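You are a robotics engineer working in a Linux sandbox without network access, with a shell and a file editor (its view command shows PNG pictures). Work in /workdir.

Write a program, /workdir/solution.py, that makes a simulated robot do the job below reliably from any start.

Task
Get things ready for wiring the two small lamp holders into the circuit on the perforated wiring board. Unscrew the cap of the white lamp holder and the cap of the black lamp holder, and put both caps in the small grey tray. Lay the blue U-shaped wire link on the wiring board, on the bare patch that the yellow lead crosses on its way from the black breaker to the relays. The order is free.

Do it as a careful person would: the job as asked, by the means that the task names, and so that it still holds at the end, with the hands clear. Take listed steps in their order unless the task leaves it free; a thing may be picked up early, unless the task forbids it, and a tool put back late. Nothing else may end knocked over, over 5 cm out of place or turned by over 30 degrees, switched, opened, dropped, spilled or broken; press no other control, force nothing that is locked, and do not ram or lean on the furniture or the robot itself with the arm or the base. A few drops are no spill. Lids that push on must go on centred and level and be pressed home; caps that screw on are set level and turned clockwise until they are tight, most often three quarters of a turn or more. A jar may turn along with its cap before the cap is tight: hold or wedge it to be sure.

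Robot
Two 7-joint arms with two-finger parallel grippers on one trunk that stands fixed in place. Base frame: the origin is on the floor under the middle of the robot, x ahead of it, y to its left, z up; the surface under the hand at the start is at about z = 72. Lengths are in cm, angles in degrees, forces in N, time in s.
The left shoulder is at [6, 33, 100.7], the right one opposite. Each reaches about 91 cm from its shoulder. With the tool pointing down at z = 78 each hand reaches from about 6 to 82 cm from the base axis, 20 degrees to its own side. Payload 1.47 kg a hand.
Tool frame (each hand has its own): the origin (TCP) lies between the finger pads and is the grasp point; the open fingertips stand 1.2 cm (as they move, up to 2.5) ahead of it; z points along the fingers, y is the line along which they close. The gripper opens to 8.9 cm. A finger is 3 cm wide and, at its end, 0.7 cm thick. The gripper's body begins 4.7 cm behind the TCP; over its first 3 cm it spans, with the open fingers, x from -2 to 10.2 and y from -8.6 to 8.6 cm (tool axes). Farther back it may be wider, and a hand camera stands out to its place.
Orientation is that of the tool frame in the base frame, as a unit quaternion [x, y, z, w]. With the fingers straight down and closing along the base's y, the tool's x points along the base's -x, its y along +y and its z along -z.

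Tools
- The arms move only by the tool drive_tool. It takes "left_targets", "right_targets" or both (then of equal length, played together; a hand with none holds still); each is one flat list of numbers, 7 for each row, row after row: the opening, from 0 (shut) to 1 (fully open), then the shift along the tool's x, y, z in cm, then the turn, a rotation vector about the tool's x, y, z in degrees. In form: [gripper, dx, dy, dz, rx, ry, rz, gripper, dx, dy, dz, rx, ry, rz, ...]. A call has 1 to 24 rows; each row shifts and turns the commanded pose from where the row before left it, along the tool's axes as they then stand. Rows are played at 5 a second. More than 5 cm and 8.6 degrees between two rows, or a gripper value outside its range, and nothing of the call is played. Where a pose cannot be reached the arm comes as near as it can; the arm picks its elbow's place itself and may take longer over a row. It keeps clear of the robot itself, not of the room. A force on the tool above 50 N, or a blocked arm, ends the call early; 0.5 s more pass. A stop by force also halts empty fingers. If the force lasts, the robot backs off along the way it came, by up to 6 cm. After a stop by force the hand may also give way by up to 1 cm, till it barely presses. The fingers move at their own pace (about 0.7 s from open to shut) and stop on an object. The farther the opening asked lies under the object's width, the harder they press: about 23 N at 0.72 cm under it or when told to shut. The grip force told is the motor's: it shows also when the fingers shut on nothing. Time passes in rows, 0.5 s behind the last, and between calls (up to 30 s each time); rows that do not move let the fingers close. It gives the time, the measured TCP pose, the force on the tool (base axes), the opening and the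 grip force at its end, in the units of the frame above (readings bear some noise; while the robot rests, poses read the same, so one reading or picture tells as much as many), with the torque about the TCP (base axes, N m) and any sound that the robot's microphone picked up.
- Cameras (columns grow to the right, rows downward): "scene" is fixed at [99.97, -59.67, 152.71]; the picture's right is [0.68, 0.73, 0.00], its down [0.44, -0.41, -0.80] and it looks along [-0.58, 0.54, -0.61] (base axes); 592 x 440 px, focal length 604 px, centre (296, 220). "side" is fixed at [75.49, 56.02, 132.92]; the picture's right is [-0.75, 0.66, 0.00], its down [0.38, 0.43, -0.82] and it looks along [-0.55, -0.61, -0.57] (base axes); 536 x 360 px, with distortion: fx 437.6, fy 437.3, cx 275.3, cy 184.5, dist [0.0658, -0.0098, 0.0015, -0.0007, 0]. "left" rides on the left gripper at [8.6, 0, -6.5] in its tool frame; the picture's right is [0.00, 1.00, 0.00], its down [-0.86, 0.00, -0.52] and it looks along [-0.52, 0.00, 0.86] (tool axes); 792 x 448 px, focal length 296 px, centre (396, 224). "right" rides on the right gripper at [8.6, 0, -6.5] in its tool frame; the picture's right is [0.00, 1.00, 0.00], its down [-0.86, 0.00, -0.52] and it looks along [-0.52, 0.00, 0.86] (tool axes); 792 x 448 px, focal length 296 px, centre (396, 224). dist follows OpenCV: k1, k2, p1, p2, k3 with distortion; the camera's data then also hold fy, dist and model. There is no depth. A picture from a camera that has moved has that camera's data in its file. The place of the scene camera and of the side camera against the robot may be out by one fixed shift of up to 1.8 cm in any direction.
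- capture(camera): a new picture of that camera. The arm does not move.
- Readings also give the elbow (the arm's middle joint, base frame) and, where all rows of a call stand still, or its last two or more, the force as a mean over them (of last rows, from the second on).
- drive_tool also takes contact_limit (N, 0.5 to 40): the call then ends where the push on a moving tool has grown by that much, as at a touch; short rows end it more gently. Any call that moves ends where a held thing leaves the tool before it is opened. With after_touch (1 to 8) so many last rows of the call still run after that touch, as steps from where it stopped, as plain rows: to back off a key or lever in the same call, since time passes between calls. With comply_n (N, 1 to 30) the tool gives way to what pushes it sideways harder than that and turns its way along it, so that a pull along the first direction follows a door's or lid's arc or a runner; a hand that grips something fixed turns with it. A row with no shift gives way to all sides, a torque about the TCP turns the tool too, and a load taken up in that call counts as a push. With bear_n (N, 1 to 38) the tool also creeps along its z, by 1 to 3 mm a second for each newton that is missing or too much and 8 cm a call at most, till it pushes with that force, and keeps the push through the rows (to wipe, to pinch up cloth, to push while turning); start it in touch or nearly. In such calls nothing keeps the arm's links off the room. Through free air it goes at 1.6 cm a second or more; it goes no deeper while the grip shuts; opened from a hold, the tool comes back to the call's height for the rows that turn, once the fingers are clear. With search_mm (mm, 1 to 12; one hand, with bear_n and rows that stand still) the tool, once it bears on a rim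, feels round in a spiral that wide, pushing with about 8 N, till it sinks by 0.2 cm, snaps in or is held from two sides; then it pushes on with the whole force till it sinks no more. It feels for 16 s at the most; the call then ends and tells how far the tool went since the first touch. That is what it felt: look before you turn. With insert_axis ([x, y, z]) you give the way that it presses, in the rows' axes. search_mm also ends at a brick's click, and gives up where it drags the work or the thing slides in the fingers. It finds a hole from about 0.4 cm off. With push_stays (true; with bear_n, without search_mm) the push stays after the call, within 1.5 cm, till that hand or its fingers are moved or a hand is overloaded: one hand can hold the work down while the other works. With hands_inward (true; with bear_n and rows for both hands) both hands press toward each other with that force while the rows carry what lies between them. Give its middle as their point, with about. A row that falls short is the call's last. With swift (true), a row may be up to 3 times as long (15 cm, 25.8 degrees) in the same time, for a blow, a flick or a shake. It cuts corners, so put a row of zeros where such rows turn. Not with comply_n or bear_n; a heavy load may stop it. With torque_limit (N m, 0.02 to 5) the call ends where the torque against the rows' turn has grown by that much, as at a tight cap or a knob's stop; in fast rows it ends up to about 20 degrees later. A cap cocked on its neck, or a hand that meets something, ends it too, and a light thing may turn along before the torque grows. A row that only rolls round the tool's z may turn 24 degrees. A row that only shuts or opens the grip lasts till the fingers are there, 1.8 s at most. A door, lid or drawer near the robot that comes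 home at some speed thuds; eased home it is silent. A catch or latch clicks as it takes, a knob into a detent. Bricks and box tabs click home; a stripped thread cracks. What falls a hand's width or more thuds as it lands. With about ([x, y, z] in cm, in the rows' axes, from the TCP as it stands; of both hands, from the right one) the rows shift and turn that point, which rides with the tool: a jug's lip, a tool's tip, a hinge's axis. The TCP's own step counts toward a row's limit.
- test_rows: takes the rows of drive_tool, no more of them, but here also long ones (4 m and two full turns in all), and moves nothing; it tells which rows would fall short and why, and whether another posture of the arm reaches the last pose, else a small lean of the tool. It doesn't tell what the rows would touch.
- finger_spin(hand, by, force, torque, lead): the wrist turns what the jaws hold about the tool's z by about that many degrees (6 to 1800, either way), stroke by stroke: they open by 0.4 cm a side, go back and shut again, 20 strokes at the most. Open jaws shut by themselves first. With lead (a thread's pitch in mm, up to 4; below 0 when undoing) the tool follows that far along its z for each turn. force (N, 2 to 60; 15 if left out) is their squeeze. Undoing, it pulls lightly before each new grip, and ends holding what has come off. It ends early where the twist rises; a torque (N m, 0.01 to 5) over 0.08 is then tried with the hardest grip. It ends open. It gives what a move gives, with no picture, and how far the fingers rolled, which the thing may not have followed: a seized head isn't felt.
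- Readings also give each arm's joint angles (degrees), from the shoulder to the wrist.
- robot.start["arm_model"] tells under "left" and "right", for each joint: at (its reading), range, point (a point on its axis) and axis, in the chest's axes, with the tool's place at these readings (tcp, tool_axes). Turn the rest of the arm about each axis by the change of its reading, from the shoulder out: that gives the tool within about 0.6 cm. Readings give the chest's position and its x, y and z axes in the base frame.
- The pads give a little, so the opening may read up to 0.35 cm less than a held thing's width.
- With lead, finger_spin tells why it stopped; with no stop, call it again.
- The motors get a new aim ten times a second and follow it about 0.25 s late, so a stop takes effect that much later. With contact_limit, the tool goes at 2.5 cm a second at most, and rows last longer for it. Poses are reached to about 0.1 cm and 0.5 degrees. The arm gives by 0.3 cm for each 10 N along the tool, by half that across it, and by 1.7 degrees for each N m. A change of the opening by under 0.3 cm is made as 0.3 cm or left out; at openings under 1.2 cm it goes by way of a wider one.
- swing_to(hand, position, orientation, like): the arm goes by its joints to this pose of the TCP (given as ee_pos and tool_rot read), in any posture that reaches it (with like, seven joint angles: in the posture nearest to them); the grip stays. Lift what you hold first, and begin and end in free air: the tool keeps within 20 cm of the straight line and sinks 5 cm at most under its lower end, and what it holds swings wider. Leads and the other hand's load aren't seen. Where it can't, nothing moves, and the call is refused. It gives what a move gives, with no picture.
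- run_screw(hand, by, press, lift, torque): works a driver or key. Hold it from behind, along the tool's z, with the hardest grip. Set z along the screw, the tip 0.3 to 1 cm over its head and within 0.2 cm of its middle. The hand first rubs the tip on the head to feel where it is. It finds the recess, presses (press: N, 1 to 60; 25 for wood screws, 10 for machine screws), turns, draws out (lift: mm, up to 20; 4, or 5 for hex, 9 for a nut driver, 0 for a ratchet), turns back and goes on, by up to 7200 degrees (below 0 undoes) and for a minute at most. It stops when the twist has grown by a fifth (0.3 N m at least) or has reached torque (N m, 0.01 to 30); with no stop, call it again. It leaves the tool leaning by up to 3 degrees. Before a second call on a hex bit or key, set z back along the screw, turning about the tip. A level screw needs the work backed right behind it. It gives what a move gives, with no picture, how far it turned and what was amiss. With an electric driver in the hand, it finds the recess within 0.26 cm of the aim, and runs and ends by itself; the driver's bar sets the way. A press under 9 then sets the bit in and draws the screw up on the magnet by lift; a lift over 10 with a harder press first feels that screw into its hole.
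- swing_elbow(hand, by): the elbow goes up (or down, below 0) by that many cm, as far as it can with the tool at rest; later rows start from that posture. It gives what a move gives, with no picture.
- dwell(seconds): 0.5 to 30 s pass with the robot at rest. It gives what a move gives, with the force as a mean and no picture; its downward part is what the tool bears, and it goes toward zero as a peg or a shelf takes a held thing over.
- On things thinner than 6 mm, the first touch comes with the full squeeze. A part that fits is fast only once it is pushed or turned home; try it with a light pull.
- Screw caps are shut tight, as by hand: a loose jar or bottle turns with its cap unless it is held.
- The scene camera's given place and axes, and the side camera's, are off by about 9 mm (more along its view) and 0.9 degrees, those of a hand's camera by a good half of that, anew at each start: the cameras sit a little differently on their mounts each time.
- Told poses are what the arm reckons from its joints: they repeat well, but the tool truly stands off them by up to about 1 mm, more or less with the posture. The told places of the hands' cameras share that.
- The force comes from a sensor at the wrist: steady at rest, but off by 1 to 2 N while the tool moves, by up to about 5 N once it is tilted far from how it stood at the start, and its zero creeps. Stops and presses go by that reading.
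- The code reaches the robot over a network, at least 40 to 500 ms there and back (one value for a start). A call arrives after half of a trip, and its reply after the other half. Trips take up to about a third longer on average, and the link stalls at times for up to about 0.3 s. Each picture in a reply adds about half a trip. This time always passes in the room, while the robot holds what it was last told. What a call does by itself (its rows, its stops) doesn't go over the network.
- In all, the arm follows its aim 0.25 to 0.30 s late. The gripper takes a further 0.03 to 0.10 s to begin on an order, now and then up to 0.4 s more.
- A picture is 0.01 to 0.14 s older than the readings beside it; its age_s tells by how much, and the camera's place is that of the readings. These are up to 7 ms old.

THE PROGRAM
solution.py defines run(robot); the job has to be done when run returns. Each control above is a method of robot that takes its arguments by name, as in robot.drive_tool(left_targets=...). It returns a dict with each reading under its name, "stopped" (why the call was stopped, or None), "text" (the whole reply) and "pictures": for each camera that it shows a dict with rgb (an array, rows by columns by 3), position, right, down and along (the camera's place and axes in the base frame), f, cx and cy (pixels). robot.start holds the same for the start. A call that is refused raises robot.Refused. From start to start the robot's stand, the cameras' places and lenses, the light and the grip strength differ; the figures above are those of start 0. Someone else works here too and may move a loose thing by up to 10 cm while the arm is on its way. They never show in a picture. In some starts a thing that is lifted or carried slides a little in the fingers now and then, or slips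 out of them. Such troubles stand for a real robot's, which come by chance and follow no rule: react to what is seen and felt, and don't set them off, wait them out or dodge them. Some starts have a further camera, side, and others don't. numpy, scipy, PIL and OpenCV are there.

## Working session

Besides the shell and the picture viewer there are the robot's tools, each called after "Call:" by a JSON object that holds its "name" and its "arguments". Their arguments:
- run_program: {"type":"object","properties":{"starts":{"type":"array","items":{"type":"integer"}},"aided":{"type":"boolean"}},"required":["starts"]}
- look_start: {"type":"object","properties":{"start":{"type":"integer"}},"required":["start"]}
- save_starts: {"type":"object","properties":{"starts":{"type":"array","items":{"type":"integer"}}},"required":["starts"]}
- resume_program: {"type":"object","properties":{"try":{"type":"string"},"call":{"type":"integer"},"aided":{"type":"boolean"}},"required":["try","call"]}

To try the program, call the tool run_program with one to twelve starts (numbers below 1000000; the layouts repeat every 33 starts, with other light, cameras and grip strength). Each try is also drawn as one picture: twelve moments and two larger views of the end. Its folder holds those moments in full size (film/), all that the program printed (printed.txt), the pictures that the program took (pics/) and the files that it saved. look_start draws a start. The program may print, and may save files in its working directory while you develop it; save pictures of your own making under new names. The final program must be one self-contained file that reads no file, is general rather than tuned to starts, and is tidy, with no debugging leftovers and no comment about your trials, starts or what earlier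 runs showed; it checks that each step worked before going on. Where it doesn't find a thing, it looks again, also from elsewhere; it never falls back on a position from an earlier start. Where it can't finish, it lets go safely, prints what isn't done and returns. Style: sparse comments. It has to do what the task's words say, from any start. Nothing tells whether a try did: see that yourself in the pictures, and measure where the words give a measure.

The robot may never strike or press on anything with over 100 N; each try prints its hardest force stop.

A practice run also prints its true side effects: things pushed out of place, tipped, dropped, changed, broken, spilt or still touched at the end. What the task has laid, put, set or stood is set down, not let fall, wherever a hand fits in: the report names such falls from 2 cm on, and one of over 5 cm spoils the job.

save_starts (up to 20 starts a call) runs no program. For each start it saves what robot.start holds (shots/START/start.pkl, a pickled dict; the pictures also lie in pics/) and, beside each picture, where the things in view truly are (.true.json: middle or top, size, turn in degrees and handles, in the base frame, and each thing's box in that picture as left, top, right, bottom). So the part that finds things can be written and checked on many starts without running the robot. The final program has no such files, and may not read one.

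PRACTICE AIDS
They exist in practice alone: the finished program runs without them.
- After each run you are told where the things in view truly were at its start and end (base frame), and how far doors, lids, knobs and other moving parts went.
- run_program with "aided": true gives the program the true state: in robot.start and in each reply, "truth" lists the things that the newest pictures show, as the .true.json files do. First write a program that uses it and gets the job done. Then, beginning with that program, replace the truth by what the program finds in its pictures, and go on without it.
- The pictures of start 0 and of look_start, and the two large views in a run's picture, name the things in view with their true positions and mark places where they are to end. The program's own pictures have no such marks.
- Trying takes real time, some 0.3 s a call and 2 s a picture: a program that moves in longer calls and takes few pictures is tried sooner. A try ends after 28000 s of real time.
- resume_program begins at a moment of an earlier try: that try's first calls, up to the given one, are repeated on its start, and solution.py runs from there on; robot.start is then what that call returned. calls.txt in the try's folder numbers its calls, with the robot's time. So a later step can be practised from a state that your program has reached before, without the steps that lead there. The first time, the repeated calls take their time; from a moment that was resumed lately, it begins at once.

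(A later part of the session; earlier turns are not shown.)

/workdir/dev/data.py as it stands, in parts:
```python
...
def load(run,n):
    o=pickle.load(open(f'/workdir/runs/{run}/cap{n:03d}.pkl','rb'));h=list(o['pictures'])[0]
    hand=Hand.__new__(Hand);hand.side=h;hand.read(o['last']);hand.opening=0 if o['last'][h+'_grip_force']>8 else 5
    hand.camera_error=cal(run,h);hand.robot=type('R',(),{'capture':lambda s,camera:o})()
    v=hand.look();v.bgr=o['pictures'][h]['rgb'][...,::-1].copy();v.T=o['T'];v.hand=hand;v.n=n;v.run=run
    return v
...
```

Call:
{"name": "run_program", "arguments": {"starts": [0,11,12,13,14,15,16,17], "aided": true}}

```text
start 0: the program ran to its end; ended at 417 s after 252 calls; force stops 0; side effects: none; picture: runs/015_start0/film.png
truly, at the start (base frame, cm): blue wire link middle [32.3, 8.0, 72.1], turned 0.0 degrees; free corner of the practice board top [46.5, -15.0, 73.6], turned -90.0 degrees; white lamp holder middle [40.0, 30.0, 73.7], turned -90.0 degrees; black lamp holder middle [45.0, 5.0, 73.7], turned -90.0 degrees; first relay dial cover middle [49.3, -20.3, 81.4], turned to -0.0 degrees (shut 0.0, open 110.0); first relay current dial middle [49.5, -20.4, 81.1], turned to 0.0 degrees (shut 0.0, open 126.0); first relay test button middle [49.5, -21.7, 81.4], slid to -0.0 (shut 0.0, open 0.2); first relay reset button middle [48.9, -22.9, 81.2], slid to -0.0 (shut 0.0, open 0.2); feed lead relay end middle [47.0, -20.0, 79.6], turned -3.0 degrees; second relay dial cover middle [49.1, -25.0, 81.4], turned to -0.0 degrees (shut 0.0, open 110.0); second relay current dial middle [49.2, -25.1, 81.1], turned to 63.0 degrees (shut 0.0, open 126.0); second relay test button middle [49.3, -26.4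, 81.4], slid to -0.0 (shut 0.0, open 0.2); second relay reset button middle [48.6, -27.6, 81.2], slid to -0.0 (shut 0.0, open 0.2); yellow feed lead middle [42.0, -13.7, 77.0]; breaker lever middle [38.1, -14.4, 76.9], turned to -22.0 degrees (shut -22.0, open 22.0); white holder cap middle [40.0, 30.0, 76.8], turned -90.0 degrees
truly, at the end (base frame, cm): blue wire link middle [48.6, -14.5, 73.7], turned 86.0 degrees; free corner of the practice board top [46.5, -15.0, 73.6], turned -90.0 degrees; white lamp holder middle [40.0, 30.2, 73.7], turned -86.0 degrees; black lamp holder middle [45.1, 5.1, 73.7], turned -85.0 degrees; second relay dial cover middle [49.1, -25.0, 81.4], turned to -0.0 degrees (shut 0.0, open 110.0); green rocker switch middle [38.1, -23.7, 75.4], turned to -8.0 degrees (shut -8.0, open 8.0); white charging cable middle [50.1, 39.9, 74.9]; red switch lead middle [39.3, -20.9, 74.2]; red switch lead end middle [37.4, -18.4, 74.5], turned 91.0 degrees; narrow red wire link middle [32.9, 20.5, 72.5], turned 10.0 degrees; breaker lever middle [38.1, -14.4, 76.9], turned to -22.0 degrees (shut -22.0, open 22.0); wiring practice board middle [44.0, -22.0, 76.6], turned -90.0 degrees; narrow black wire link middle [38.0, 20.2, 72.5], turned 33.0 degrees; black holder cap middle [36.2, 17.4, 73.7], turned 107.0 degrees; grey link tray middle [38.0, 18.0, 73.1], turned 0.0 degrees; yellow feed lead middle [42.0, -13.7, 77.0]
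truly, parts that move: first relay dial cover turns from 0 (shut) to 110 (open) degrees: -0 at the start, -0 to -0 on the way, -0 at the end; first relay current dial turns from 0 (shut) to 126 (open) degrees: 0 at the start, 0 to 0 on the way, 0 at the end; first relay test button slides from 0 (shut) to 2 (open) mm: -0 at the start, -0 to -0 on the way, -0 at the end; first relay reset button slides from 0 (shut) to 2 (open) mm: -0 at the start, -0 to -0 on the way, -0 at the end; second relay dial cover turns from 0 (shut) to 110 (open) degrees: -0 at the start, -0 to -0 on the way, -0 at the end; second relay current dial turns from 0 (shut) to 126 (open) degrees: 63 at the start, 63 to 63 on the way, 63 at the end; second relay test button slides from 0 (shut) to 2 (open) mm: -0 at the start, -0 to -0 on the way, -0 at the end; second relay reset button slides from 0 (shut) to 2 (open) mm: -0 at the start, -0 to -0 on the way, -0 at the end
Done.

start 11: the program ran to its end; ended at 397 s after 258 calls; force stops 0; side effects: none; picture: runs/015_start11/film.png
truly, at the start (base frame, cm): blue wire link middle [32.3, 3.0, 72.1], turned 0.0 degrees; free corner of the practice board top [46.5, -20.0, 73.6], turned -90.0 degrees; white lamp holder middle [40.0, 25.0, 73.7], turned -90.0 degrees; black lamp holder middle [45.0, 0.0, 73.7], turned -90.0 degrees; white holder cap middle [40.0, 25.0, 76.8], turned -90.0 degrees; first relay dial cover middle [49.3, -25.3, 81.4], turned to -0.0 degrees (shut 0.0, open 110.0); first relay current dial middle [49.5, -25.4, 81.1], turned to 0.0 degrees (shut 0.0, open 126.0); first relay test button middle [49.5, -26.7, 81.4], slid to -0.0 (shut 0.0, open 0.2); narrow yellow wire link middle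 [43.1, 15.0, 72.5], turned 56.0 degrees; first relay reset button middle [48.9, -27.9, 81.2], slid to -0.0 (shut 0.0, open 0.2); feed lead relay end middle [47.0, -25.0, 79.6], turned -3.0 degrees; narrow black wire link middle [38.0, 15.2, 72.5], turned 33.0 degrees; grey link tray middle [38.0, 13.0, 73.1], turned 0.0 degrees; second relay dial cover middle [49.1, -30.0, 81.4], turned to -0.0 degrees (shut 0.0, open 110.0); second relay current dial middle [49.2, -30.1, 81.1], turned to 63.0 degrees (shut 0.0, open 126.0); wide orange wire link middle [43.9, 9.9, 72.5], turned 125.0 degrees
truly, at the end (base frame, cm): blue wire link middle [48.8, -19.4, 73.7], turned 91.0 degrees; free corner of the practice board top [46.5, -20.0, 73.6], turned -90.0 degrees; white lamp holder middle [40.1, 25.0, 73.7], turned -87.0 degrees; black lamp holder middle [44.9, 0.3, 73.7], turned -89.0 degrees; second relay reset button middle [48.6, -32.6, 81.2], slid to -0.0 (shut 0.0, open 0.2); second relay test button middle [49.3, -31.4, 81.4], slid to -0.0 (shut 0.0, open 0.2); second relay dial cover middle [49.1, -30.0, 81.4], turned to -0.0 degrees (shut 0.0, open 110.0); green rocker switch middle [38.1, -28.7, 75.4], turned to -8.0 degrees (shut -8.0, open 8.0); second relay current dial middle [49.2, -30.1, 81.1], turned to 63.0 degrees (shut 0.0, open 126.0); first relay reset button middle [48.9, -27.9, 81.2], slid to -0.0 (shut 0.0, open 0.2); first relay test button middle [49.5, -26.7, 81.4], slid to -0.0 (shut 0.0, open 0.2); feed lead relay end middle [47.0, -25.0, 79.6], turned -3.0 degrees; first relay dial cover middle [49.3, -25.3, 81.4], turned to -0.0 degrees (shut 0.0, open 110.0); red switch lead middle [39.3, -25.9, 74.2]; red switch lead end middle [37.4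, -23.4, 74.5], turned 91.0 degrees; breaker lever middle [38.1, -19.4, 76.9], turned to -22.0 degrees (shut -22.0, open 22.0)
truly, parts that move: first relay dial cover turns from 0 (shut) to 110 (open) degrees: -0 at the start, -0 to -0 on the way, -0 at the end; first relay current dial turns from 0 (shut) to 126 (open) degrees: 0 at the start, 0 to 0 on the way, 0 at the end; first relay test button slides from 0 (shut) to 2 (open) mm: -0 at the start, -0 to -0 on the way, -0 at the end; first relay reset button slides from 0 (shut) to 2 (open) mm: -0 at the start, -0 to -0 on the way, -0 at the end; second relay dial cover turns from 0 (shut) to 110 (open) degrees: -0 at the start, -0 to -0 on the way, -0 at the end; second relay current dial turns from 0 (shut) to 126 (open) degrees: 63 at the start, 63 to 63 on the way, 63 at the end; second relay reset button slides from 0 (shut) to 2 (open) mm: -0 at the start, -0 to -0 on the way, -0 at the end; second relay test button slides from 0 (shut) to 2 (open) mm: -0 at the start, -0 to -0 on the way, -0 at the end
Done.

start 12: the program ran to its end; ended at 411 s after 280 calls; force stops 0; side effects: none; picture: runs/015_start12/film.png
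truly, at the start (base frame, cm): blue wire link middle [32.3, 8.0, 72.1], turned 0.0 degrees; free corner of the practice board top [46.5, -15.0, 73.6], turned -90.0 degrees; white lamp holder middle [40.0, 30.0, 73.7], turned -90.0 degrees; black lamp holder middle [45.0, 5.0, 73.7], turned -90.0 degrees; first relay dial cover middle [49.3, -20.3, 81.4], turned to -0.0 degrees (shut 0.0, open 110.0); first relay current dial middle [49.5, -20.4, 81.1], turned to 0.0 degrees (shut 0.0, open 126.0); first relay test button middle [49.5, -21.7, 81.4], slid to -0.0 (shut 0.0, open 0.2); white holder cap middle [40.0, 30.0, 76.8], turned -90.0 degrees; feed lead relay end middle [47.0, -20.0, 79.6], turned -3.0 degrees; first relay reset button middle [48.9, -22.9, 81.2], slid to -0.0 (shut 0.0, open 0.2); second relay dial cover middle [49.1, -25.0, 81.4], turned to -0.0 degrees (shut 0.0, open 110.0); yellow feed lead middle [42.0, -13.7, 77.0]; second relay current dial middle [49.2, -25.1, 81.1], turned to 63.0 degrees (shut 0.0, open 126.0); second relay test button middle [49.3, -26.4, 81.4], slid to -0.0 (shut 0.0, open 0.2); breaker lever middle [38.1, -14.4, 76.9], turned to -22.0 degrees (shut -22.0, open 22.0); second relay reset button middle [48.6, -27.6, 81.2], slid to -0.0 (shut 0.0, open 0.2)
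truly, at the end (base frame, cm): blue wire link middle [48.1, -14.6, 73.7], turned 91.0 degrees; free corner of the practice board top [46.5, -15.0, 73.6], turned -90.0 degrees; white lamp holder middle [40.4, 30.2, 73.7], turned -85.0 degrees; black lamp holder middle [45.0, 5.1, 73.7], turned -84.0 degrees; second relay reset button middle [48.6, -27.6, 81.2], slid to -0.0 (shut 0.0, open 0.2); second relay test button middle [49.3, -26.4, 81.4], slid to -0.0 (shut 0.0, open 0.2); second relay dial cover middle [49.1, -25.0, 81.4], turned to -0.0 degrees (shut 0.0, open 110.0); second relay current dial middle [49.2, -25.1, 81.1], turned to 63.0 degrees (shut 0.0, open 126.0); green rocker switch middle [38.1, -23.7, 75.4], turned to -8.0 degrees (shut -8.0, open 8.0); first relay reset button middle [48.9, -22.9, 81.2], slid to -0.0 (shut 0.0, open 0.2); first relay test button middle [49.5, -21.7, 81.4], slid to -0.0 (shut 0.0, open 0.2); feed lead relay end middle [47.0, -20.0, 79.6], turned -3.0 degrees; first relay dial cover middle [49.3, -20.3, 81.4], turned to -0.0 degrees (shut 0.0, open 110.0); first relay current dial middle [49.5, -20.4, 81.1], turned to 0.0 degrees (shut 0.0, open 126.0); white charging cable middle [50.1, 39.9, 74.9]; red switch lead middle [39.3, -20.9, 74.2]
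truly, parts that move: first relay dial cover turns from 0 (shut) to 110 (open) degrees: -0 at the start, -0 to -0 on the way, -0 at the end; first relay current dial turns from 0 (shut) to 126 (open) degrees: 0 at the start, 0 to 0 on the way, 0 at the end; first relay test button slides from 0 (shut) to 2 (open) mm: -0 at the start, -0 to -0 on the way, -0 at the end; first relay reset button slides from 0 (shut) to 2 (open) mm: -0 at the start, -0 to -0 on the way, -0 at the end; second relay dial cover turns from 0 (shut) to 110 (open) degrees: -0 at the start, -0 to -0 on the way, -0 at the end; second relay current dial turns from 0 (shut) to 126 (open) degrees: 63 at the start, 63 to 63 on the way, 63 at the end; second relay test button slides from 0 (shut) to 2 (open) mm: -0 at the start, -0 to -0 on the way, -0 at the end; breaker lever turns from -22 (shut) to 22 (open) degrees: -22 at the start, -22 to -22 on the way, -22 at the end
MOVED call 227 blue wire link [48.1, -4.7, 75.1]->[48.5, -7.7, 72.1] yaw 90.0->91.0 tilt 0 L [30.05, 37.96, 103.08] R [48.06, -9.64, 77.38]
Setback: stopped in row 3 (right hand): the held thing left the tool; the commanded pose is now the measured one
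Done.

start 13: the program ran to its end; ended at 531 s after 352 calls; force stops 0; side effects: link tray was pushed out of place; picture: runs/015_start13/film.png
truly, at the start (base frame, cm): blue wire link middle [32.3, -2.0, 72.1], turned 0.0 degrees; free corner of the practice board top [46.5, -25.0, 73.6], turned -90.0 degrees; white lamp holder middle [40.0, 20.0, 73.7], turned -90.0 degrees; black lamp holder middle [45.0, -5.0, 73.7], turned -90.0 degrees; white holder cap middle [40.0, 20.0, 76.8], turned -90.0 degrees; first relay dial cover middle [49.3, -30.3, 81.4], turned to -0.0 degrees (shut 0.0, open 110.0); first relay test button middle [49.5, -31.7, 81.4], slid to -0.0 (shut 0.0, open 0.2); narrow yellow wire link middle [43.1, 10.0, 72.5], turned 56.0 degrees; white charging cable middle [50.1, 29.9, 74.9]; feed lead relay end middle [47.0, -30.0, 79.6], turned -3.0 degrees; narrow black wire link middle [38.0, 10.2, 72.5], turned 33.0 degrees; first relay reset button middle [48.9, -32.9, 81.2], slid to -0.0 (shut 0.0, open 0.2); yellow feed lead middle [42.0, -23.7, 77.0]; grey link tray middle [38.0, 8.0, 73.1], turned 0.0 degrees; charging cable plug middle [50.8, 11.1, 72.3], turned -78.0 degrees; breaker lever middle [38.1, -24.4, 76.9], turned to -22.0 degrees (shut -22.0, open 22.0)
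truly, at the end (base frame, cm): blue wire link middle [48.6, -24.2, 73.7], turned 90.0 degrees; free corner of the practice board top [46.5, -25.0, 73.6], turned -90.0 degrees; white lamp holder middle [39.1, 23.6, 73.7], turned -95.0 degrees; black lamp holder middle [44.9, -5.0, 73.7], turned -83.0 degrees; second relay reset button middle [48.6, -37.6, 81.2], slid to -0.0 (shut 0.0, open 0.2); second relay test button middle [49.3, -36.4, 81.4], slid to -0.0 (shut 0.0, open 0.2); second relay dial cover middle [49.1, -35.0, 81.4], turned to -0.0 degrees (shut 0.0, open 110.0); green rocker switch middle [38.1, -33.7, 75.4], turned to -8.0 degrees (shut -8.0, open 8.0); first relay reset button middle [48.9, -32.9, 81.2], slid to -0.0 (shut 0.0, open 0.2); first relay test button middle [49.5, -31.7, 81.4], slid to -0.0 (shut 0.0, open 0.2); first relay dial cover middle [49.3, -30.3, 81.4], turned to -0.0 degrees (shut 0.0, open 110.0); breaker lever middle [38.1, -24.4, 76.9], turned to -22.0 degrees (shut -22.0, open 22.0); red switch lead end middle [37.4, -28.4, 74.5], turned 91.0 degrees; red switch lead middle [39.3, -30.9, 74.2]; white holder cap middle [39.1, 23.6, 76.8], turned -95.0 degrees; yellow feed lead middle [42.0, -23.7, 77.0]
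truly, parts that move: first relay dial cover turns from 0 (shut) to 110 (open) degrees: -0 at the start, -0 to -0 on the way, -0 at the end; first relay test button slides from 0 (shut) to 2 (open) mm: -0 at the start, -0 to -0 on the way, -0 at the end; first relay reset button slides from 0 (shut) to 2 (open) mm: -0 at the start, -0 to -0 on the way, -0 at the end; breaker lever turns from -22 (shut) to 22 (open) degrees: -22 at the start, -22 to -22 on the way, -22 at the end; second relay reset button slides from 0 (shut) to 2 (open) mm: -0 at the start, -0 to -0 on the way, -0 at the end; second relay dial cover turns from 0 (shut) to 110 (open) degrees: -0 at the start, -0 to -0 on the way, -0 at the end; second relay test button slides from 0 (shut) to 2 (open) mm: -0 at the start, -0 to -0 on the way, -0 at the end; green rocker switch turns from -8 (shut) to 8 (open) degrees: -8 at the start, -8 to -8 on the way, -8 at the end
MOVED call 80 white lamp holder [40.0, 20.0, 73.7]->[39.1, 23.6, 73.7] yaw -90.0->-95.0 tilt 0 L [29.94, 38.02, 103.0] R [40.62, 8.0, 77.58]
MOVED call 80 grey link tray [38.0, 8.0, 73.1]->[35.0, 14.6, 73.1] yaw 0.0->13.0 tilt 0 L [29.94, 38.02, 103.0] R [40.62, 8.0, 77.58]
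MOVED call 80 narrow yellow wire link [43.1, 10.0, 72.5]->[39.5, 17.7, 72.5] yaw 56.0->69.0 tilt 0 L [29.94, 38.02, 103.0] R [40.62, 8.0, 77.58]
MOVED call 80 wide white wire link [33.4, 4.8, 72.5]->[31.2, 10.4, 72.5] yaw 79.0->92.0 tilt 0 L [29.94, 38.02, 103.0] R [40.62, 8.0, 77.58]
MOVED call 80 narrow black wire link [38.0, 10.2, 72.5]->[34.4, 16.7, 72.5] yaw 33.0->46.0 tilt 0 L [29.94, 38.02, 103.0] R [40.62, 8.0, 77.58]
MOVED call 80 narrow red wire link [32.9, 10.5, 72.5]->[29.4, 15.8, 72.5] yaw 10.0->23.0 tilt 0 L [29.94, 38.02, 103.0] R [40.62, 8.0, 77.58]
MOVED call 80 white holder cap [40.0, 20.0, 76.8]->[39.1, 23.6, 76.8] yaw -90.0->-95.0 tilt 0 L [29.94, 38.02, 103.0] R [40.62, 8.0, 77.58]
Setback: the white holder is not in sight
Setback: the white holder is no longer where it was
Setback: the white holder is no longer where it was
MOVED call 185 black plug [52.1, 50.1, 75.9]->[52.9, 50.2, 75.9] yaw -77.0->-81.0 tilt 0 L [52.7, 41.88, 78.65] R [29.95, -37.93, 102.94]
MOVED call 185 power strip switch [51.4, 53.5, 75.2]->[52.4, 53.6, 75.2] yaw None->None tilt None L [52.7, 41.88, 78.65] R [29.95, -37.93, 102.94]
MOVED call 185 power strip cord [66.0, 57.7, 88.8]->[66.8, 57.5, 88.8] yaw None->None tilt None L [52.7, 41.88, 78.65] R [29.95, -37.93, 102.94]
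Setback: the fingers closed to 2.8 cm
MOVED call 188 white charger [54.2, 41.8, 77.0]->[53.2, 41.5, 77.0] yaw -90.0->-93.0 tilt 0 L [52.68, 41.86, 88.01] R [29.96, -37.93, 102.94]
MOVED call 188 power strip [53.4, 47.2, 73.5]->[52.7, 46.9, 73.5] yaw -81.0->-85.0 tilt 0 L [52.68, 41.86, 88.01] R [29.96, -37.93, 102.94]
MOVED call 188 white charging cable [50.2, 30.0, 74.9]->[48.9, 30.0, 75.1] yaw None->None tilt None L [52.68, 41.86, 88.01] R [29.96, -37.93, 102.94]
Setback: the fingers closed to 2.8 cm
Setback: the fingers closed to 2.8 cm
Setback: the fingers closed to 2.8 cm
Setback: the fingers closed to 2.8 cm
Setback: the fingers closed to 2.8 cm
Setback: the fingers closed to 2.8 cm
Not done: the white cap in the tray

start 14: the program ran to its end; ended at 476 s after 261 calls; force stops 0; side effects: none; picture: runs/015_start14/film.png
truly, at the start (base frame, cm): blue wire link middle [32.3, 3.0, 72.1], turned 0.0 degrees; free corner of the practice board top [46.5, -20.0, 73.6], turned -90.0 degrees; white lamp holder middle [40.0, 25.0, 73.7], turned -90.0 degrees; black lamp holder middle [45.0, 0.0, 73.7], turned -90.0 degrees; first relay dial cover middle [49.3, -25.3, 81.4], turned to -0.0 degrees (shut 0.0, open 110.0); first relay current dial middle [49.5, -25.4, 81.1], turned to 0.0 degrees (shut 0.0, open 126.0); first relay test button middle [49.5, -26.7, 81.4], slid to -0.0 (shut 0.0, open 0.2); first relay reset button middle [48.9, -27.9, 81.2], slid to -0.0 (shut 0.0, open 0.2); feed lead relay end middle [47.0, -25.0, 79.6], turned -3.0 degrees; second relay dial cover middle [49.1, -30.0, 81.4], turned to -0.0 degrees (shut 0.0, open 110.0); second relay current dial middle [49.2, -30.1, 81.1], turned to 63.0 degrees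 (shut 0.0, open 126.0); second relay test button middle [49.3, -31.4, 81.4], slid to -0.0 (shut 0.0, open 0.2); second relay reset button middle [48.6, -32.6, 81.2], slid to -0.0 (shut 0.0, open 0.2); yellow feed lead middle [42.0, -18.7, 77.0]; breaker lever middle [38.1, -19.4, 76.9], turned to -22.0 degrees (shut -22.0, open 22.0); breaker rear line screw middle [38.8, -16.8, 75.1], turned to 0.0 degrees (shut 0.0, open 540.0)
truly, at the end (base frame, cm): blue wire link middle [48.4, -19.1, 73.7], turned 91.0 degrees; free corner of the practice board top [46.5, -20.0, 73.6], turned -90.0 degrees; white lamp holder middle [40.2, 24.9, 73.7], turned -88.0 degrees; black lamp holder middle [45.0, 1.9, 73.7], turned -163.0 degrees; second relay reset button middle [48.6, -32.6, 81.2], slid to -0.0 (shut 0.0, open 0.2); second relay test button middle [49.3, -31.4, 81.4], slid to -0.0 (shut 0.0, open 0.2); green rocker switch middle [38.1, -28.7, 75.4], turned to -8.0 degrees (shut -8.0, open 8.0); red switch lead middle [39.3, -25.9, 74.2]; red switch lead end middle [37.4, -23.4, 74.5], turned 91.0 degrees; breaker lever middle [38.1, -19.4, 76.9], turned to -22.0 degrees (shut -22.0, open 22.0); wiring practice board middle [44.0, -27.0, 76.6], turned -90.0 degrees; yellow feed lead middle [42.0, -18.7, 77.0]; white charging cable middle [50.1, 34.9, 74.9]; white charger middle [54.0, 46.9, 77.1], turned -77.0 degrees; black lamp cord middle [34.6, 60.1, 73.8]; feed lead breaker end middle [37.2, -16.0, 74.5], turned -89.0 degrees
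truly, parts that move: first relay dial cover turns from 0 (shut) to 110 (open) degrees: -0 at the start, -0 to -0 on the way, -0 at the end; first relay current dial turns from 0 (shut) to 126 (open) degrees: 0 at the start, 0 to 0 on the way, 0 at the end; first relay test button slides from 0 (shut) to 2 (open) mm: -0 at the start, -0 to -0 on the way, -0 at the end; first relay reset button slides from 0 (shut) to 2 (open) mm: -0 at the start, -0 to -0 on the way, -0 at the end; second relay dial cover turns from 0 (shut) to 110 (open) degrees: -0 at the start, -0 to -0 on the way, -0 at the end; second relay current dial turns from 0 (shut) to 126 (open) degrees: 63 at the start, 63 to 63 on the way, 63 at the end; second relay test button slides from 0 (shut) to 2 (open) mm: -0 at the start, -0 to -0 on the way, -0 at the end; second relay reset button slides from 0 (shut) to 2 (open) mm: -0 at the start, -0 to -0 on the way, -0 at the end
MOVED call 82 black lamp holder [45.0, 0.2, 73.7]->[45.0, 1.9, 73.7] yaw -84.0->-163.0 tilt 93 L [40.29, 12.98, 77.05] R [30.02, -38.01, 103.14]
Done.

start 15: the program ran to its end; ended at 373 s after 245 calls; force stops 0; side effects: none; picture: runs/015_start15/film.png
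truly, at the start (base frame, cm): blue wire link middle [32.3, 8.0, 72.1], turned 0.0 degrees; free corner of the practice board top [46.5, -15.0, 73.6], turned -90.0 degrees; white lamp holder middle [40.0, 30.0, 73.7], turned -90.0 degrees; black lamp holder middle [45.0, 5.0, 73.7], turned -90.0 degrees; first relay dial cover middle [49.3, -20.3, 81.4], turned to -0.0 degrees (shut 0.0, open 110.0); first relay current dial middle [49.5, -20.4, 81.1], turned to 0.0 degrees (shut 0.0, open 126.0); first relay test button middle [49.5, -21.7, 81.4], slid to -0.0 (shut 0.0, open 0.2); first relay first upper screw middle [47.8, -20.0, 80.3], turned to 0.0 degrees (shut 0.0, open 540.0); first relay reset button middle [48.9, -22.9, 81.2], slid to -0.0 (shut 0.0, open 0.2); white holder cap middle [40.0, 30.0, 76.8], turned -90.0 degrees; first relay second upper screw middle [47.8, -21.1, 80.3], turned to 540.0 degrees (shut 0.0, open 540.0); feed lead relay end middle [47.0, -20.0, 79.6], turned -3.0 degrees; first relay third upper screw middle [47.7, -22.1, 80.3], turned to 540.0 degrees (shut 0.0, open 540.0); second relay dial cover middle [49.1, -25.0, 81.4], turned to -0.0 degrees (shut 0.0, open 110.0); second relay current dial middle [49.2, -25.1, 81.1], turned to 63.0 degrees (shut 0.0, open 126.0); first relay fourth upper screw middle [47.7, -23.2, 80.3], turned to 0.0 degrees (shut 0.0, open 540.0)
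truly, at the end (base frame, cm): blue wire link middle [48.7, -14.5, 73.7], turned 89.0 degrees; free corner of the practice board top [46.5, -15.0, 73.6], turned -90.0 degrees; white lamp holder middle [40.2, 30.1, 73.7], turned -87.0 degrees; black lamp holder middle [45.0, 4.9, 73.7], turned -88.0 degrees; second relay dial cover middle [49.1, -25.0, 81.4], turned to -0.0 degrees (shut 0.0, open 110.0); green rocker switch middle [38.1, -23.7, 75.4], turned to -8.0 degrees (shut -8.0, open 8.0); white charging cable middle [50.1, 39.9, 74.9]; red switch lead middle [39.3, -20.9, 74.2]; red switch lead end middle [37.4, -18.4, 74.5], turned 91.0 degrees; narrow red wire link middle [32.9, 20.4, 72.5], turned 10.0 degrees; wiring practice board middle [44.0, -22.0, 76.6], turned -90.0 degrees; breaker lever middle [38.1, -14.4, 76.9], turned to -22.0 degrees (shut -22.0, open 22.0); narrow black wire link middle [38.0, 20.2, 72.5], turned 33.0 degrees; white holder cap middle [33.2, 17.0, 73.9], turned 108.0 degrees; black holder cap middle [39.8, 18.3, 73.7], turned 106.0 degrees; grey link tray middle [38.1, 18.0, 73.1], turned 0.0 degrees
truly, parts that move: first relay dial cover turns from 0 (shut) to 110 (open) degrees: -0 at the start, -0 to -0 on the way, -0 at the end; first relay current dial turns from 0 (shut) to 126 (open) degrees: 0 at the start, 0 to 0 on the way, 0 at the end; first relay test button slides from 0 (shut) to 2 (open) mm: -0 at the start, -0 to -0 on the way, -0 at the end; first relay first upper screw turns from 0 (shut) to 540 (open) degrees: 0 at the start, 0 to 0 on the way, 0 at the end; first relay reset button slides from 0 (shut) to 2 (open) mm: -0 at the start, -0 to -0 on the way, -0 at the end; first relay second upper screw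 turns from 0 (shut) to 540 (open) degrees: 540 at the start, 540 to 540 on the way, 540 at the end; first relay third upper screw turns from 0 (shut) to 540 (open) degrees: 540 at the start, 540 to 540 on the way, 540 at the end; second relay dial cover turns from 0 (shut) to 110 (open) degrees: -0 at the start, -0 to -0 on the way, -0 at the end
Done.

start 16: the program ran to its end; ended at 392 s after 255 calls; force stops 0; side effects: none; picture: runs/015_start16/film.png
truly, at the start (base frame, cm): blue wire link middle [32.3, -2.0, 72.1], turned 0.0 degrees; free corner of the practice board top [46.5, -25.0, 73.6], turned -90.0 degrees; white lamp holder middle [40.0, 20.0, 73.7], turned -90.0 degrees; black lamp holder middle [45.0, -5.0, 73.7], turned -90.0 degrees; first relay dial cover middle [49.3, -30.3, 81.4], turned to -0.0 degrees (shut 0.0, open 110.0); first relay current dial middle [49.5, -30.4, 81.1], turned to 0.0 degrees (shut 0.0, open 126.0); first relay test button middle [49.5, -31.7, 81.4], slid to -0.0 (shut 0.0, open 0.2); feed lead relay end middle [47.0, -30.0, 79.6], turned -3.0 degrees; first relay reset button middle [48.9, -32.9, 81.2], slid to -0.0 (shut 0.0, open 0.2); white holder cap middle [40.0, 20.0, 76.8], turned -90.0 degrees; yellow feed lead middle [42.0, -23.7, 77.0]; second relay dial cover middle [49.1, -35.0, 81.4], turned to -0.0 degrees (shut 0.0, open 110.0); breaker lever middle [38.1, -24.4, 76.9], turned to -22.0 degrees (shut -22.0, open 22.0); second relay current dial middle [49.2, -35.1, 81.1], turned to 63.0 degrees (shut 0.0, open 126.0); second relay test button middle [49.3, -36.4, 81.4], slid to -0.0 (shut 0.0, open 0.2); second relay reset button middle [48.6, -37.6, 81.2], slid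 to -0.0 (shut 0.0, open 0.2)
truly, at the end (base frame, cm): blue wire link middle [48.8, -24.4, 73.7], turned 89.0 degrees; free corner of the practice board top [46.5, -25.0, 73.6], turned -90.0 degrees; white lamp holder middle [40.3, 20.0, 73.7], turned -90.0 degrees; black lamp holder middle [44.9, -5.2, 73.7], turned -88.0 degrees; second relay reset button middle [48.6, -37.6, 81.2], slid to -0.0 (shut 0.0, open 0.2); second relay test button middle [49.3, -36.4, 81.4], slid to -0.0 (shut 0.0, open 0.2); second relay dial cover middle [49.1, -35.0, 81.4], turned to -0.0 degrees (shut 0.0, open 110.0); green rocker switch middle [38.1, -33.7, 75.4], turned to -8.0 degrees (shut -8.0, open 8.0); second relay current dial middle [49.2, -35.1, 81.1], turned to 63.0 degrees (shut 0.0, open 126.0); first relay reset button middle [48.9, -32.9, 81.2], slid to -0.0 (shut 0.0, open 0.2); first relay test button middle [49.5, -31.7, 81.4], slid to -0.0 (shut 0.0, open 0.2); first relay dial cover middle [49.3, -30.3, 81.4], turned to -0.0 degrees (shut 0.0, open 110.0); first relay current dial middle [49.5, -30.4, 81.1], turned to 0.0 degrees (shut 0.0, open 126.0); breaker lever middle [38.1, -24.4, 76.9], turned to -22.0 degrees (shut -22.0, open 22.0); red switch lead end middle [37.4, -28.4, 74.5], turned 91.0 degrees; breaker rear load screw middle [38.9, -27.6, 75.1], turned to 0.0 degrees (shut 0.0, open 540.0)
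truly, parts that move: first relay dial cover turns from 0 (shut) to 110 (open) degrees: -0 at the start, -0 to -0 on the way, -0 at the end; first relay current dial turns from 0 (shut) to 126 (open) degrees: 0 at the start, 0 to 0 on the way, 0 at the end; first relay test button slides from 0 (shut) to 2 (open) mm: -0 at the start, -0 to -0 on the way, -0 at the end; first relay reset button slides from 0 (shut) to 2 (open) mm: -0 at the start, -0 to -0 on the way, -0 at the end; second relay dial cover turns from 0 (shut) to 110 (open) degrees: -0 at the start, -0 to -0 on the way, -0 at the end; breaker lever turns from -22 (shut) to 22 (open) degrees: -22 at the start, -22 to -22 on the way, -22 at the end; second relay current dial turns from 0 (shut) to 126 (open) degrees: 63 at the start, 63 to 63 on the way, 63 at the end; second relay test button slides from 0 (shut) to 2 (open) mm: -0 at the start, -0 to -0 on the way, -0 at the end
Done.

start 17: the program ran to its end; ended at 655 s after 437 calls; force stops 0; side effects: none; picture: runs/015_start17/film.png
truly, at the start (base frame, cm): blue wire link middle [32.3, 3.0, 72.1], turned 0.0 degrees; free corner of the practice board top [46.5, -20.0, 73.6], turned -90.0 degrees; white lamp holder middle [40.0, 25.0, 73.7], turned -90.0 degrees; black lamp holder middle [45.0, 0.0, 73.7], turned -90.0 degrees; first relay dial cover middle [49.3, -25.3, 81.4], turned to -0.0 degrees (shut 0.0, open 110.0); first relay current dial middle [49.5, -25.4, 81.1], turned to 0.0 degrees (shut 0.0, open 126.0); first relay test button middle [49.5, -26.7, 81.4], slid to -0.0 (shut 0.0, open 0.2); feed lead relay end middle [47.0, -25.0, 79.6], turned -3.0 degrees; yellow feed lead middle [42.0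, -18.7, 77.0]; first relay reset button middle [48.9, -27.9, 81.2], slid to -0.0 (shut 0.0, open 0.2); breaker lever middle [38.1, -19.4, 76.9], turned to -22.0 degrees (shut -22.0, open 22.0); second relay dial cover middle [49.1, -30.0, 81.4], turned to -0.0 degrees (shut 0.0, open 110.0); breaker rear line screw middle [38.8, -16.8, 75.1], turned to 0.0 degrees (shut 0.0, open 540.0); second relay current dial middle [49.2, -30.1, 81.1], turned to 63.0 degrees (shut 0.0, open 126.0); white holder cap middle [40.0, 25.0, 76.8], turned -90.0 degrees; breaker front line screw middle [37.2, -16.8, 75.1], turned to 0.0 degrees (shut 0.0, open 540.0)
truly, at the end (base frame, cm): blue wire link middle [48.6, -18.8, 73.7], turned 88.0 degrees; free corner of the practice board top [46.5, -20.0, 73.6], turned -90.0 degrees; white lamp holder middle [40.1, 25.0, 73.7], turned -87.0 degrees; black lamp holder middle [44.8, 0.1, 73.7], turned -87.0 degrees; second relay dial cover middle [49.1, -30.0, 81.4], turned to -0.0 degrees (shut 0.0, open 110.0); green rocker switch middle [38.1, -28.7, 75.4], turned to -8.0 degrees (shut -8.0, open 8.0); first relay dial cover middle [49.3, -25.3, 81.4], turned to -0.0 degrees (shut 0.0, open 110.0); red switch lead middle [39.3, -25.9, 74.2]; red switch lead end middle [37.4, -23.4, 74.5], turned 91.0 degrees; breaker lever middle [38.1, -19.4, 76.9], turned to -22.0 degrees (shut -22.0, open 22.0); wiring practice board middle [44.0, -27.0, 76.6], turned -90.0 degrees; white charging cable middle [50.1, 34.9, 74.9]; yellow feed lead middle [42.0, -18.7, 77.0]; white charger middle [54.0, 46.9, 77.1], turned -77.0 degrees; black lamp cord middle [34.6, 60.1, 73.8]; feed lead breaker end middle [37.2, -16.0, 74.5], turned -89.0 degrees
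truly, parts that move: first relay dial cover turns from 0 (shut) to 110 (open) degrees: -0 at the start, -0 to -0 on the way, -0 at the end; first relay current dial turns from 0 (shut) to 126 (open) degrees: 0 at the start, 0 to 0 on the way, 0 at the end; first relay test button slides from 0 (shut) to 2 (open) mm: -0 at the start, -0 to -0 on the way, -0 at the end; first relay reset button slides from 0 (shut) to 2 (open) mm: -0 at the start, -0 to -0 on the way, -0 at the end; breaker lever turns from -22 (shut) to 22 (open) degrees: -22 at the start, -22 to -22 on the way, -22 at the end; second relay dial cover turns from 0 (shut) to 110 (open) degrees: -0 at the start, -0 to -0 on the way, -0 at the end; breaker rear line screw turns from 0 (shut) to 540 (open) degrees: 0 at the start, 0 to 0 on the way, 0 at the end; second relay current dial turns from 0 (shut) to 126 (open) degrees: 63 at the start, 63 to 63 on the way, 63 at the end
MOVED call 217 blue wire link [32.3, 3.1, 75.0]->[42.3, -3.9, 72.1] yaw 0.0->104.0 tilt 180 L [29.98, 38.0, 103.01] R [45.29, -7.3, 77.45]
Setback: stopped in row 10 (right hand): the held thing left the tool; the commanded pose is now the measured one
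Setback: the fingers closed to 0.0 cm
Setback: the fingers closed to 0.0 cm
Setback: the fingers closed to 0.0 cm
Done.
```

```bash
cd /workdir && python dev/stat.py 015; for s in 13 14; do echo == $s; grep -v SIGHT runs/015_start$s/log.txt | awk '($1>=72&&$1<=86)||$1=="BODY"||($1=="STOP"&&$2<90)' | cut -c1-120; done; ls runs/015_start13/cap0[78]* runs/015_start14/cap0[78]*; python - <<'E'
import pickle,glob
for s in (13,14):
  for f in sorted(glob.glob(f'/workdir/runs/015_start{s}/cap0[78]*.pkl')):
    T=pickle.load(open(f,'rb'))['T'];print(s,f[-7:-4],[(T[k]['centre'],T[k]['yaw'],T[k]['tilt']) for k in('black lamp holder','black holder cap') if k in T])
E
```

```text
015_start0 B [-1.8 -0.6 73.7]t0 W [ 5.5 -0.9 74. ]t0 link [ 2.1  0.5 73.7]t0 yaws -85.0 -86.0 body [0.89, 0.82] Tz 0.08 Done.
015_start11 B [-1.8 -0.5 73.7]t0 W [ 5.1 -1.  74. ]t2 link [ 2.3  0.6 73.7]t0 yaws -89.0 -87.0 body [0.98, 0.8] Tz 0.06 Done.
015_start12 B [ 3.3 -1.1 73.8]t3 W [-4.5 -1.  73.9]t6 link [ 1.6  0.4 73.7]t0 yaws -84.0 -85.0 body [0.88, 0.82] Tz 0.06 Done.
015_start13 B [ 3.1 -0.4 73.7]t0 W [ 4.1  9.  76.8]t0 link [ 2.1  0.8 73.7]t0 yaws -83.0 -95.0 body [0.9] Tz 0.06 Not done: the white cap in the tray
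015_start14 B [ 3.6 -1.2 73.8]t4 W [-4.8 -1.3 73.9]t6 link [ 1.9  0.9 73.7]t0 yaws -163.0 -88.0 body [0.97, 0.85] Tz 0.05 Done.
015_start15 B [ 1.7  0.3 73.7]t0 W [-4.9 -1.  73.9]t6 link [ 2.2  0.5 73.7]t0 yaws -88.0 -87.0 body [0.88, 0.81] Tz 0.07 Done.
015_start16 B [ 3.1 -1.2 73.8]t3 W [-1.6 -0.9 73.8]t4 link [ 2.3  0.6 73.7]t0 yaws -88.0 -90.0 body [0.9, 0.83] Tz 0.05 Done.
015_start17 B [ 1.3  0.4 73.9]t5 W [-5.5 -0.7 73.9]t6 link [ 2.1  1.2 73.7]t180 yaws -87.0 -87.0 body [0.96, 0.85] Tz 0.05 Done.
tray                   n212 thr 0.8 true pct [0.64 0.86 0.99 1.  ] zero 5 false top [0.62 0.64 0.66] false wins 0
board                  n194 thr 0.7 true pct [0.39 0.41 0.53 0.76] zero 54 false top [0.51 0.51 0.53] false wins 0
black holder           n203 thr 0.62 true pct [0.53 0.63 0.73 0.81] zero 0 false top [0.58 0.59 0.6 ] false wins 0
white holder           n212 thr 0.62 true pct [0.37 0.49 0.99 1.  ] zero 45 false top [0.8  0.82 0.85] false wins 18
black cap in tray      n17 thr 0.55 true pct [0.28 0.58 0.71 0.88] zero 0 false top [0. 0. 0.] false wins 0
white cap in tray      n16 thr 0.55 true pct [0.45 0.5  0.79 0.98] zero 0 false top [0. 0. 0.] false wins 0
blue link              n47 thr 0.75 true pct [0.67 0.72 0.92 0.97] zero 0 false top [0.49 0.49 0.61] false wins 0
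black cap              n8 thr 0.62 true pct None zero 8 false top [0. 0. 0.] false wins 0
white cap              n16 thr 0.62 true pct None zero 16 false top [0.09 0.5  0.5 ] false wins 0
== 13
   72 right [44.86, -5.03, 80.11] hd 149 w 4.97 F [0.3, 0.2, -0.2] Tz 0.0 j7 -100.4
   73 right [44.85, -4.86, 78.64] hd 149 w 4.97 F [-0.1, 0.1, 0.5] Tz 0.01 j7 -98.6
   74 right [44.85, -4.86, 78.65] hd 149 w 3.36 F [0.1, 0.1, 0.3] Tz 0.0 j7 -98.6
   75 right [44.79, -4.87, 79.68] hd 149 w 3.36 F [0.1, 0.0, -0.4] Tz 0.0 j7 -99.5
   76 right [43.43, -1.92, 79.72] hd -26 w 3.15 F [0.1, 0.4, 0.2] Tz -0.01 j7 68.1
   77 right [43.0, -1.29, 79.67] hd -62 w 3.15 F [0.2, 0.1, 0.0] Tz 0.0 j7 102.8
BODY black 0.8978182970187365
   79 right [43.03, -1.29, 77.44] hd -62 w 3.15 F [0.0, 0.0, -0.2] Tz 0.01 j7 103.7
   80 right [40.62, 8.0, 77.58] hd 0 w 3.15 F [-0.1, 0.1, 0.0] Tz 0.0 j7 57.1
   82 right [40.65, 8.07, 78.02] hd 0 w 3.15 F [0.5, 0.2, -0.3] Tz -0.01 j7 56.4
   83 right [37.38, 14.98, 77.98] hd 13 w 3.15 F [-0.1, 0.4, -0.2] Tz 0.0 j7 52.5
   85 right [37.34, 14.99, 99.95] hd 13 w 3.15 F [0.2, 0.6, -0.2] Tz 0.01 j7 47.9
== 14
   72 left [44.76, 0.03, 80.19] hd 6 w 1.4 F [1.1, 0.9, 23.8] Tz -0.03 j7 37.4
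   73 left [44.76, 0.04, 80.18] hd 76 w 1.4 F [-0.4, 1.4, 26.2] Tz -0.03 j7 100.9
   74 left [44.53, 0.22, 80.19] hd 76 w 1.4 F [0.0, -0.1, 0.4] Tz 0.01 j7 101.4
   75 left [44.54, 0.22, 80.18] hd 76 w 4.96 F [0.3, -0.3, -0.1] Tz 0.0 j7 101.4
   76 left [45.03, -0.37, 78.57] hd 76 w 4.96 F [0.0, -0.4, -0.1] Tz 0.0 j7 99.7
   77 left [45.01, -0.35, 78.59] hd 76 w 3.36 F [-0.4, -0.2, 0.1] Tz 0.01 j7 99.7
   78 left [44.98, -0.31, 79.68] hd 76 w 3.36 F [0.2, -0.3, -0.5] Tz -0.01 j7 101.1
   79 left [43.1, 3.2, 79.68] hd -62 w 3.36 F [0.2, 0.0, -0.3] Tz 0.01 j7 -27.5
BODY black 0.9747635482193587
   81 left [43.28, 3.05, 78.13] hd -62 w 3.36 F [-2.4, 1.9, 10.8] Tz -0.02 j7 -29.4
   82 left [40.29, 12.98, 77.05] hd 0 w 3.36 F [0.5, -0.3, 0.1] Tz 0.0 j7 23.9
   84 left [40.3, 12.95, 77.44] hd 0 w 3.36 F [0.0, 0.2, -0.3] Tz 0.0 j7 23.3
   85 left [40.97, 11.69, 77.53] hd 0 w 3.36 F [-0.1, 0.2, 0.2] Tz 0.01 j7 23.9
STOP 86 stopped in row 13 (left hand): the force on the tool changed by as much as was asked; the 
   86 left [41.01, 11.65, 75.31] hd 0 w 3.36 F [0.3, -0.5, 0.0] Tz 0.0 j7 20.9
BODY white 0.8522739162692776
runs/015_start13/cap078.pkl
runs/015_start13/cap081.pkl
runs/015_start13/cap084.pkl
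runs/015_start13/cap086.pkl
runs/015_start13/cap089.pkl
runs/015_start14/cap080.pkl
runs/015_start14/cap083.pkl
13 078 [([44.9, -5.0, 73.7], -83.0, 0), ([43.0, -1.3, 77.5], 10.0, 0)]
13 081 [([44.9, -5.0, 73.7], -83.0, 0), ([40.7, 8.0, 75.4], 72.0, 0)]
13 084 [([44.9, -5.0, 73.7], -83.0, 0), ([37.5, 14.9, 75.8], 85.0, 0)]
13 086 [([44.9, -5.0, 73.7], -83.0, 0), ([37.4, 15.0, 97.8], 85.0, 0)]
13 089 [([44.9, -5.0, 73.7], -83.0, 0), ([37.5, 15.2, 77.0], 84.0, 0)]
14 080 [([45.0, 0.2, 73.7], -84.0, 0), ([43.4, 2.8, 78.3], 82.0, 2)]
14 083 [([45.0, 1.9, 73.7], -163.0, 93), ([40.8, 13.0, 75.7], 144.0, 7)]
```

```bash
cd /workdir && grep -v SIGHT runs/015_start14/log.txt | awk '($1>=17&&$1<=75)' | cut -c1-100 | sed 's/left //'; grep -E 'SIGHT.*(cap)' runs/015_start*/log.txt | awk -F'|' '{split($3,a," "); if ($2 ~ /in tray/ && a[1]<0.7) print}'
```

```text
   17 [45.04, -0.29, 81.95] hd 0 w 6.48 F [0.2, 0.2, 0.1] Tz 0.0 j7 33.6
   18 [44.99, -0.32, 78.65] hd 0 w 6.48 F [-0.1, -0.1, 0.0] Tz 0.01 j7 33.1
   19 [45.01, -0.28, 78.69] hd 0 w 3.52 F [0.1, -0.4, -0.2] Tz 0.0 j7 33.1
   20 [45.01, -0.28, 78.69] hd 0 w 5.47 F [0.2, 0.0, -0.1] Tz 0.0 j7 33.1
   21 [45.03, -0.25, 78.71] hd -90 w 5.47 F [0.1, 0.2, -0.1] Tz 0.0 j7 -49.5
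   22 [45.03, -0.3, 78.7] hd -90 w 3.31 F [0.1, -0.3, 0.4] Tz 0.0 j7 -49.3
   23 [45.03, -0.29, 78.7] hd -90 w 5.04 F [0.0, -0.3, 0.3] Tz 0.0 j7 -49.3
   24 [44.99, -0.23, 80.21] hd -90 w 5.04 F [0.3, 0.4, 0.0] Tz 0.0 j7 -49.3
   25 [44.99, -0.34, 80.17] hd -149 w 5.04 F [-0.2, 0.0, 0.5] Tz 0.01 j7 -104.0
   26 [45.01, -0.29, 80.15] hd -149 w 1.44 F [-0.2, 0.0, 0.0] Tz 0.01 j7 -103.9
   27 [44.96, -0.26, 80.13] hd -149 w 1.44 F [-3.0, 2.8, 14.9] Tz 0.0 j7 -103.9
   28 [44.91, -0.18, 80.09] hd -149 w 1.44 F [0.9, 0.6, 12.5] Tz 0.0 j7 -103.7
   29 [44.92, -0.18, 80.09] hd -149 w 1.44 F [-1.1, 0.8, 16.4] Tz 0.0 j7 -103.8
   30 [44.89, -0.17, 80.04] hd -149 w 1.44 F [0.4, 0.7, 24.5] Tz -0.04 j7 -103.6
   31 [44.89, -0.16, 79.93] hd -149 w 1.44 F [0.3, -0.8, 26.8] Tz -0.02 j7 -103.7
   32 [44.94, -0.2, 79.93] hd -119 w 1.44 F [1.9, -2.9, 25.1] Tz -0.03 j7 -76.1
   33 [44.96, -0.2, 79.94] hd -119 w 1.44 F [-1.4, -0.2, 24.5] Tz -0.01 j7 -76.0
   34 [44.96, -0.2, 79.94] hd -119 w 1.44 F [0.5, 0.2, 22.7] Tz -0.01 j7 -75.9
   35 [45.1, -0.19, 79.94] hd -49 w 1.44 F [3.0, 0.0, 22.2] Tz -0.03 j7 -11.7
   36 [45.11, -0.21, 79.94] hd -49 w 1.44 F [-0.2, 0.5, 24.9] Tz -0.01 j7 -11.7
   37 [45.1, -0.2, 79.94] hd -49 w 1.44 F [1.4, -0.6, 21.2] Tz -0.01 j7 -11.6
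   38 [45.11, -0.21, 79.94] hd -49 w 1.44 F [-0.7, 1.2, 23.8] Tz 0.0 j7 -11.7
   39 [45.15, -0.06, 79.97] hd 21 w 1.44 F [0.7, 2.1, 23.7] Tz -0.02 j7 52.1
   40 [45.15, -0.06, 79.97] hd 21 w 1.44 F [-0.7, 1.6, 24.8] Tz 0.0 j7 52.0
   41 [45.16, -0.06, 79.97] hd 21 w 1.44 F [-0.1, -0.3, 20.5] Tz 0.01 j7 51.9
   42 [45.16, -0.06, 79.97] hd 21 w 1.44 F [-0.9, 0.1, 22.7] Tz 0.0 j7 51.9
   43 [45.04, 0.03, 80.0] hd 91 w 1.44 F [-4.2, 1.9, 27.8] Tz -0.03 j7 116.1
   44 [44.88, 0.03, 80.01] hd 91 w 1.44 F [0.0, -0.4, 0.5] Tz 0.0 j7 116.6
   45 [44.88, 0.04, 80.01] hd 91 w 4.99 F [0.3, 0.0, -0.1] Tz 0.0 j7 116.6
   46 [45.04, -0.28, 80.37] hd 91 w 4.99 F [0.4, -0.1, -0.2] Tz 0.01 j7 116.9
   47 [44.95, -0.32, 80.36] hd -134 w 4.99 F [0.0, -0.2, -0.1] Tz -0.01 j7 -91.4
   48 [44.98, -0.28, 80.34] hd -134 w 1.4 F [0.3, -0.3, 0.1] Tz 0.0 j7 -91.3
   49 [44.97, -0.22, 80.35] hd -134 w 1.4 F [-2.4, 2.2, 14.7] Tz -0.01 j7 -91.4
   50 [44.86, -0.16, 80.31] hd -134 w 1.4 F [-1.6, 0.6, 13.5] Tz -0.01 j7 -91.3
   51 [44.82, -0.14, 80.29] hd -134 w 1.4 F [-2.2, 1.4, 15.5] Tz 0.0 j7 -91.2
   52 [44.81, -0.13, 80.28] hd -134 w 1.4 F [-0.2, -0.4, 14.4] Tz 0.0 j7 -91.3
   53 [44.82, -0.13, 80.27] hd -134 w 1.4 F [0.9, -0.2, 19.7] Tz -0.02 j7 -91.1
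   54 [44.82, -0.13, 80.27] hd -134 w 1.4 F [-0.1, 0.9, 21.7] Tz -0.02 j7 -91.1
   55 [44.87, -0.13, 80.27] hd -64 w 1.4 F [1.4, -0.3, 20.9] Tz -0.02 j7 -26.9
   56 [44.87, -0.04, 80.29] hd 6 w 1.4 F [1.3, -0.1, 22.1] Tz -0.02 j7 38.3
   57 [44.85, -0.0, 80.28] hd 76 w 1.4 F [-0.9, 1.3, 24.0] Tz -0.02 j7 101.8
   58 [44.78, 0.01, 80.28] hd 77 w 1.36 F [0.9, -0.1, 3.0] Tz 0.02 j7 102.4
   59 [44.73, 0.05, 80.28] hd 76 w 1.36 F [-0.5, -0.5, 1.4] Tz 0.0 j7 102.4
   60 [44.74, 0.05, 80.28] hd 76 w 4.96 F [-0.2, -0.5, -0.1] Tz 0.0 j7 102.4
   61 [45.05, -0.28, 80.39] hd 76 w 4.96 F [0.0, -0.2, -0.2] Tz 0.0 j7 101.9
   62 [45.04, -0.27, 80.32] hd -134 w 4.96 F [0.4, -0.4, -0.1] Tz 0.01 j7 -92.0
   63 [45.04, -0.29, 80.35] hd -134 w 1.44 F [0.3, -0.4, -0.1] Tz 0.01 j7 -92.7
   64 [44.99, -0.27, 80.33] hd -134 w 1.44 F [-1.9, 2.7, 14.3] Tz 0.0 j7 -92.5
   65 [44.86, -0.14, 80.27] hd -134 w 1.44 F [-2.1, 1.3, 13.8] Tz -0.01 j7 -92.6
   66 [44.67, -0.05, 80.21] hd -134 w 1.4 F [-1.8, 0.3, 12.8] Tz -0.02 j7 -92.6
   67 [44.66, -0.05, 80.21] hd -134 w 1.4 F [0.9, -1.2, 12.4] Tz -0.01 j7 -92.6
   68 [44.66, -0.05, 80.21] hd -134 w 1.4 F [0.0, 1.0, 15.9] Tz -0.02 j7 -92.5
   69 [44.65, -0.04, 80.19] hd -134 w 1.4 F [0.9, 0.2, 19.8] Tz -0.02 j7 -92.5
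   70 [44.65, -0.04, 80.18] hd -134 w 1.4 F [0.2, -1.0, 21.4] Tz -0.03 j7 -92.7
   71 [44.7, -0.04, 80.19] hd -64 w 1.4 F [1.5, -0.5, 23.0] Tz -0.03 j7 -26.9
   72 [44.76, 0.03, 80.19] hd 6 w 1.4 F [1.1, 0.9, 23.8] Tz -0.03 j7 37.4
   73 [44.76, 0.04, 80.18] hd 76 w 1.4 F [-0.4, 1.4, 26.2] Tz -0.03 j7 100.9
   74 [44.53, 0.22, 80.19] hd 76 w 1.4 F [0.0, -0.1, 0.4] Tz 0.01 j7 101.4
   75 [44.54, 0.22, 80.18] hd 76 w 4.96 F [0.3, -0.3, -0.1] Tz 0.0 j7 101.4
runs/015_start0/log.txt:SIGHT 85 | black cap in tray | 0.68 0 0.55 | [0.26 0.21] 
runs/015_start11/log.txt:SIGHT 86 | black cap in tray | 0.66 0 0.55 | [0.49 0.28] 
runs/015_start11/log.txt:SIGHT 243 | black cap in tray | 0.68 0 0.55 | [0.45 0.3 ] 
runs/015_start17/log.txt:SIGHT 184 | white cap in tray | 0.55 0 0.55 | [-0.21  0.4 ] 
runs/015_start17/log.txt:SIGHT 257 | black cap in tray | 0.28 0 0.55 | [0.88 0.26] 
runs/015_start17/log.txt:SIGHT 315 | white cap in tray | 0.45 0 0.55 | [-0.21  0.33] 
runs/015_start17/log.txt:SIGHT 370 | white cap in tray | 0.52 0 0.55 | [-0.18  0.39] 
runs/015_start17/log.txt:SIGHT 425 | white cap in tray | 0.6 0 0.55 | [-0.2  0.4] 
```

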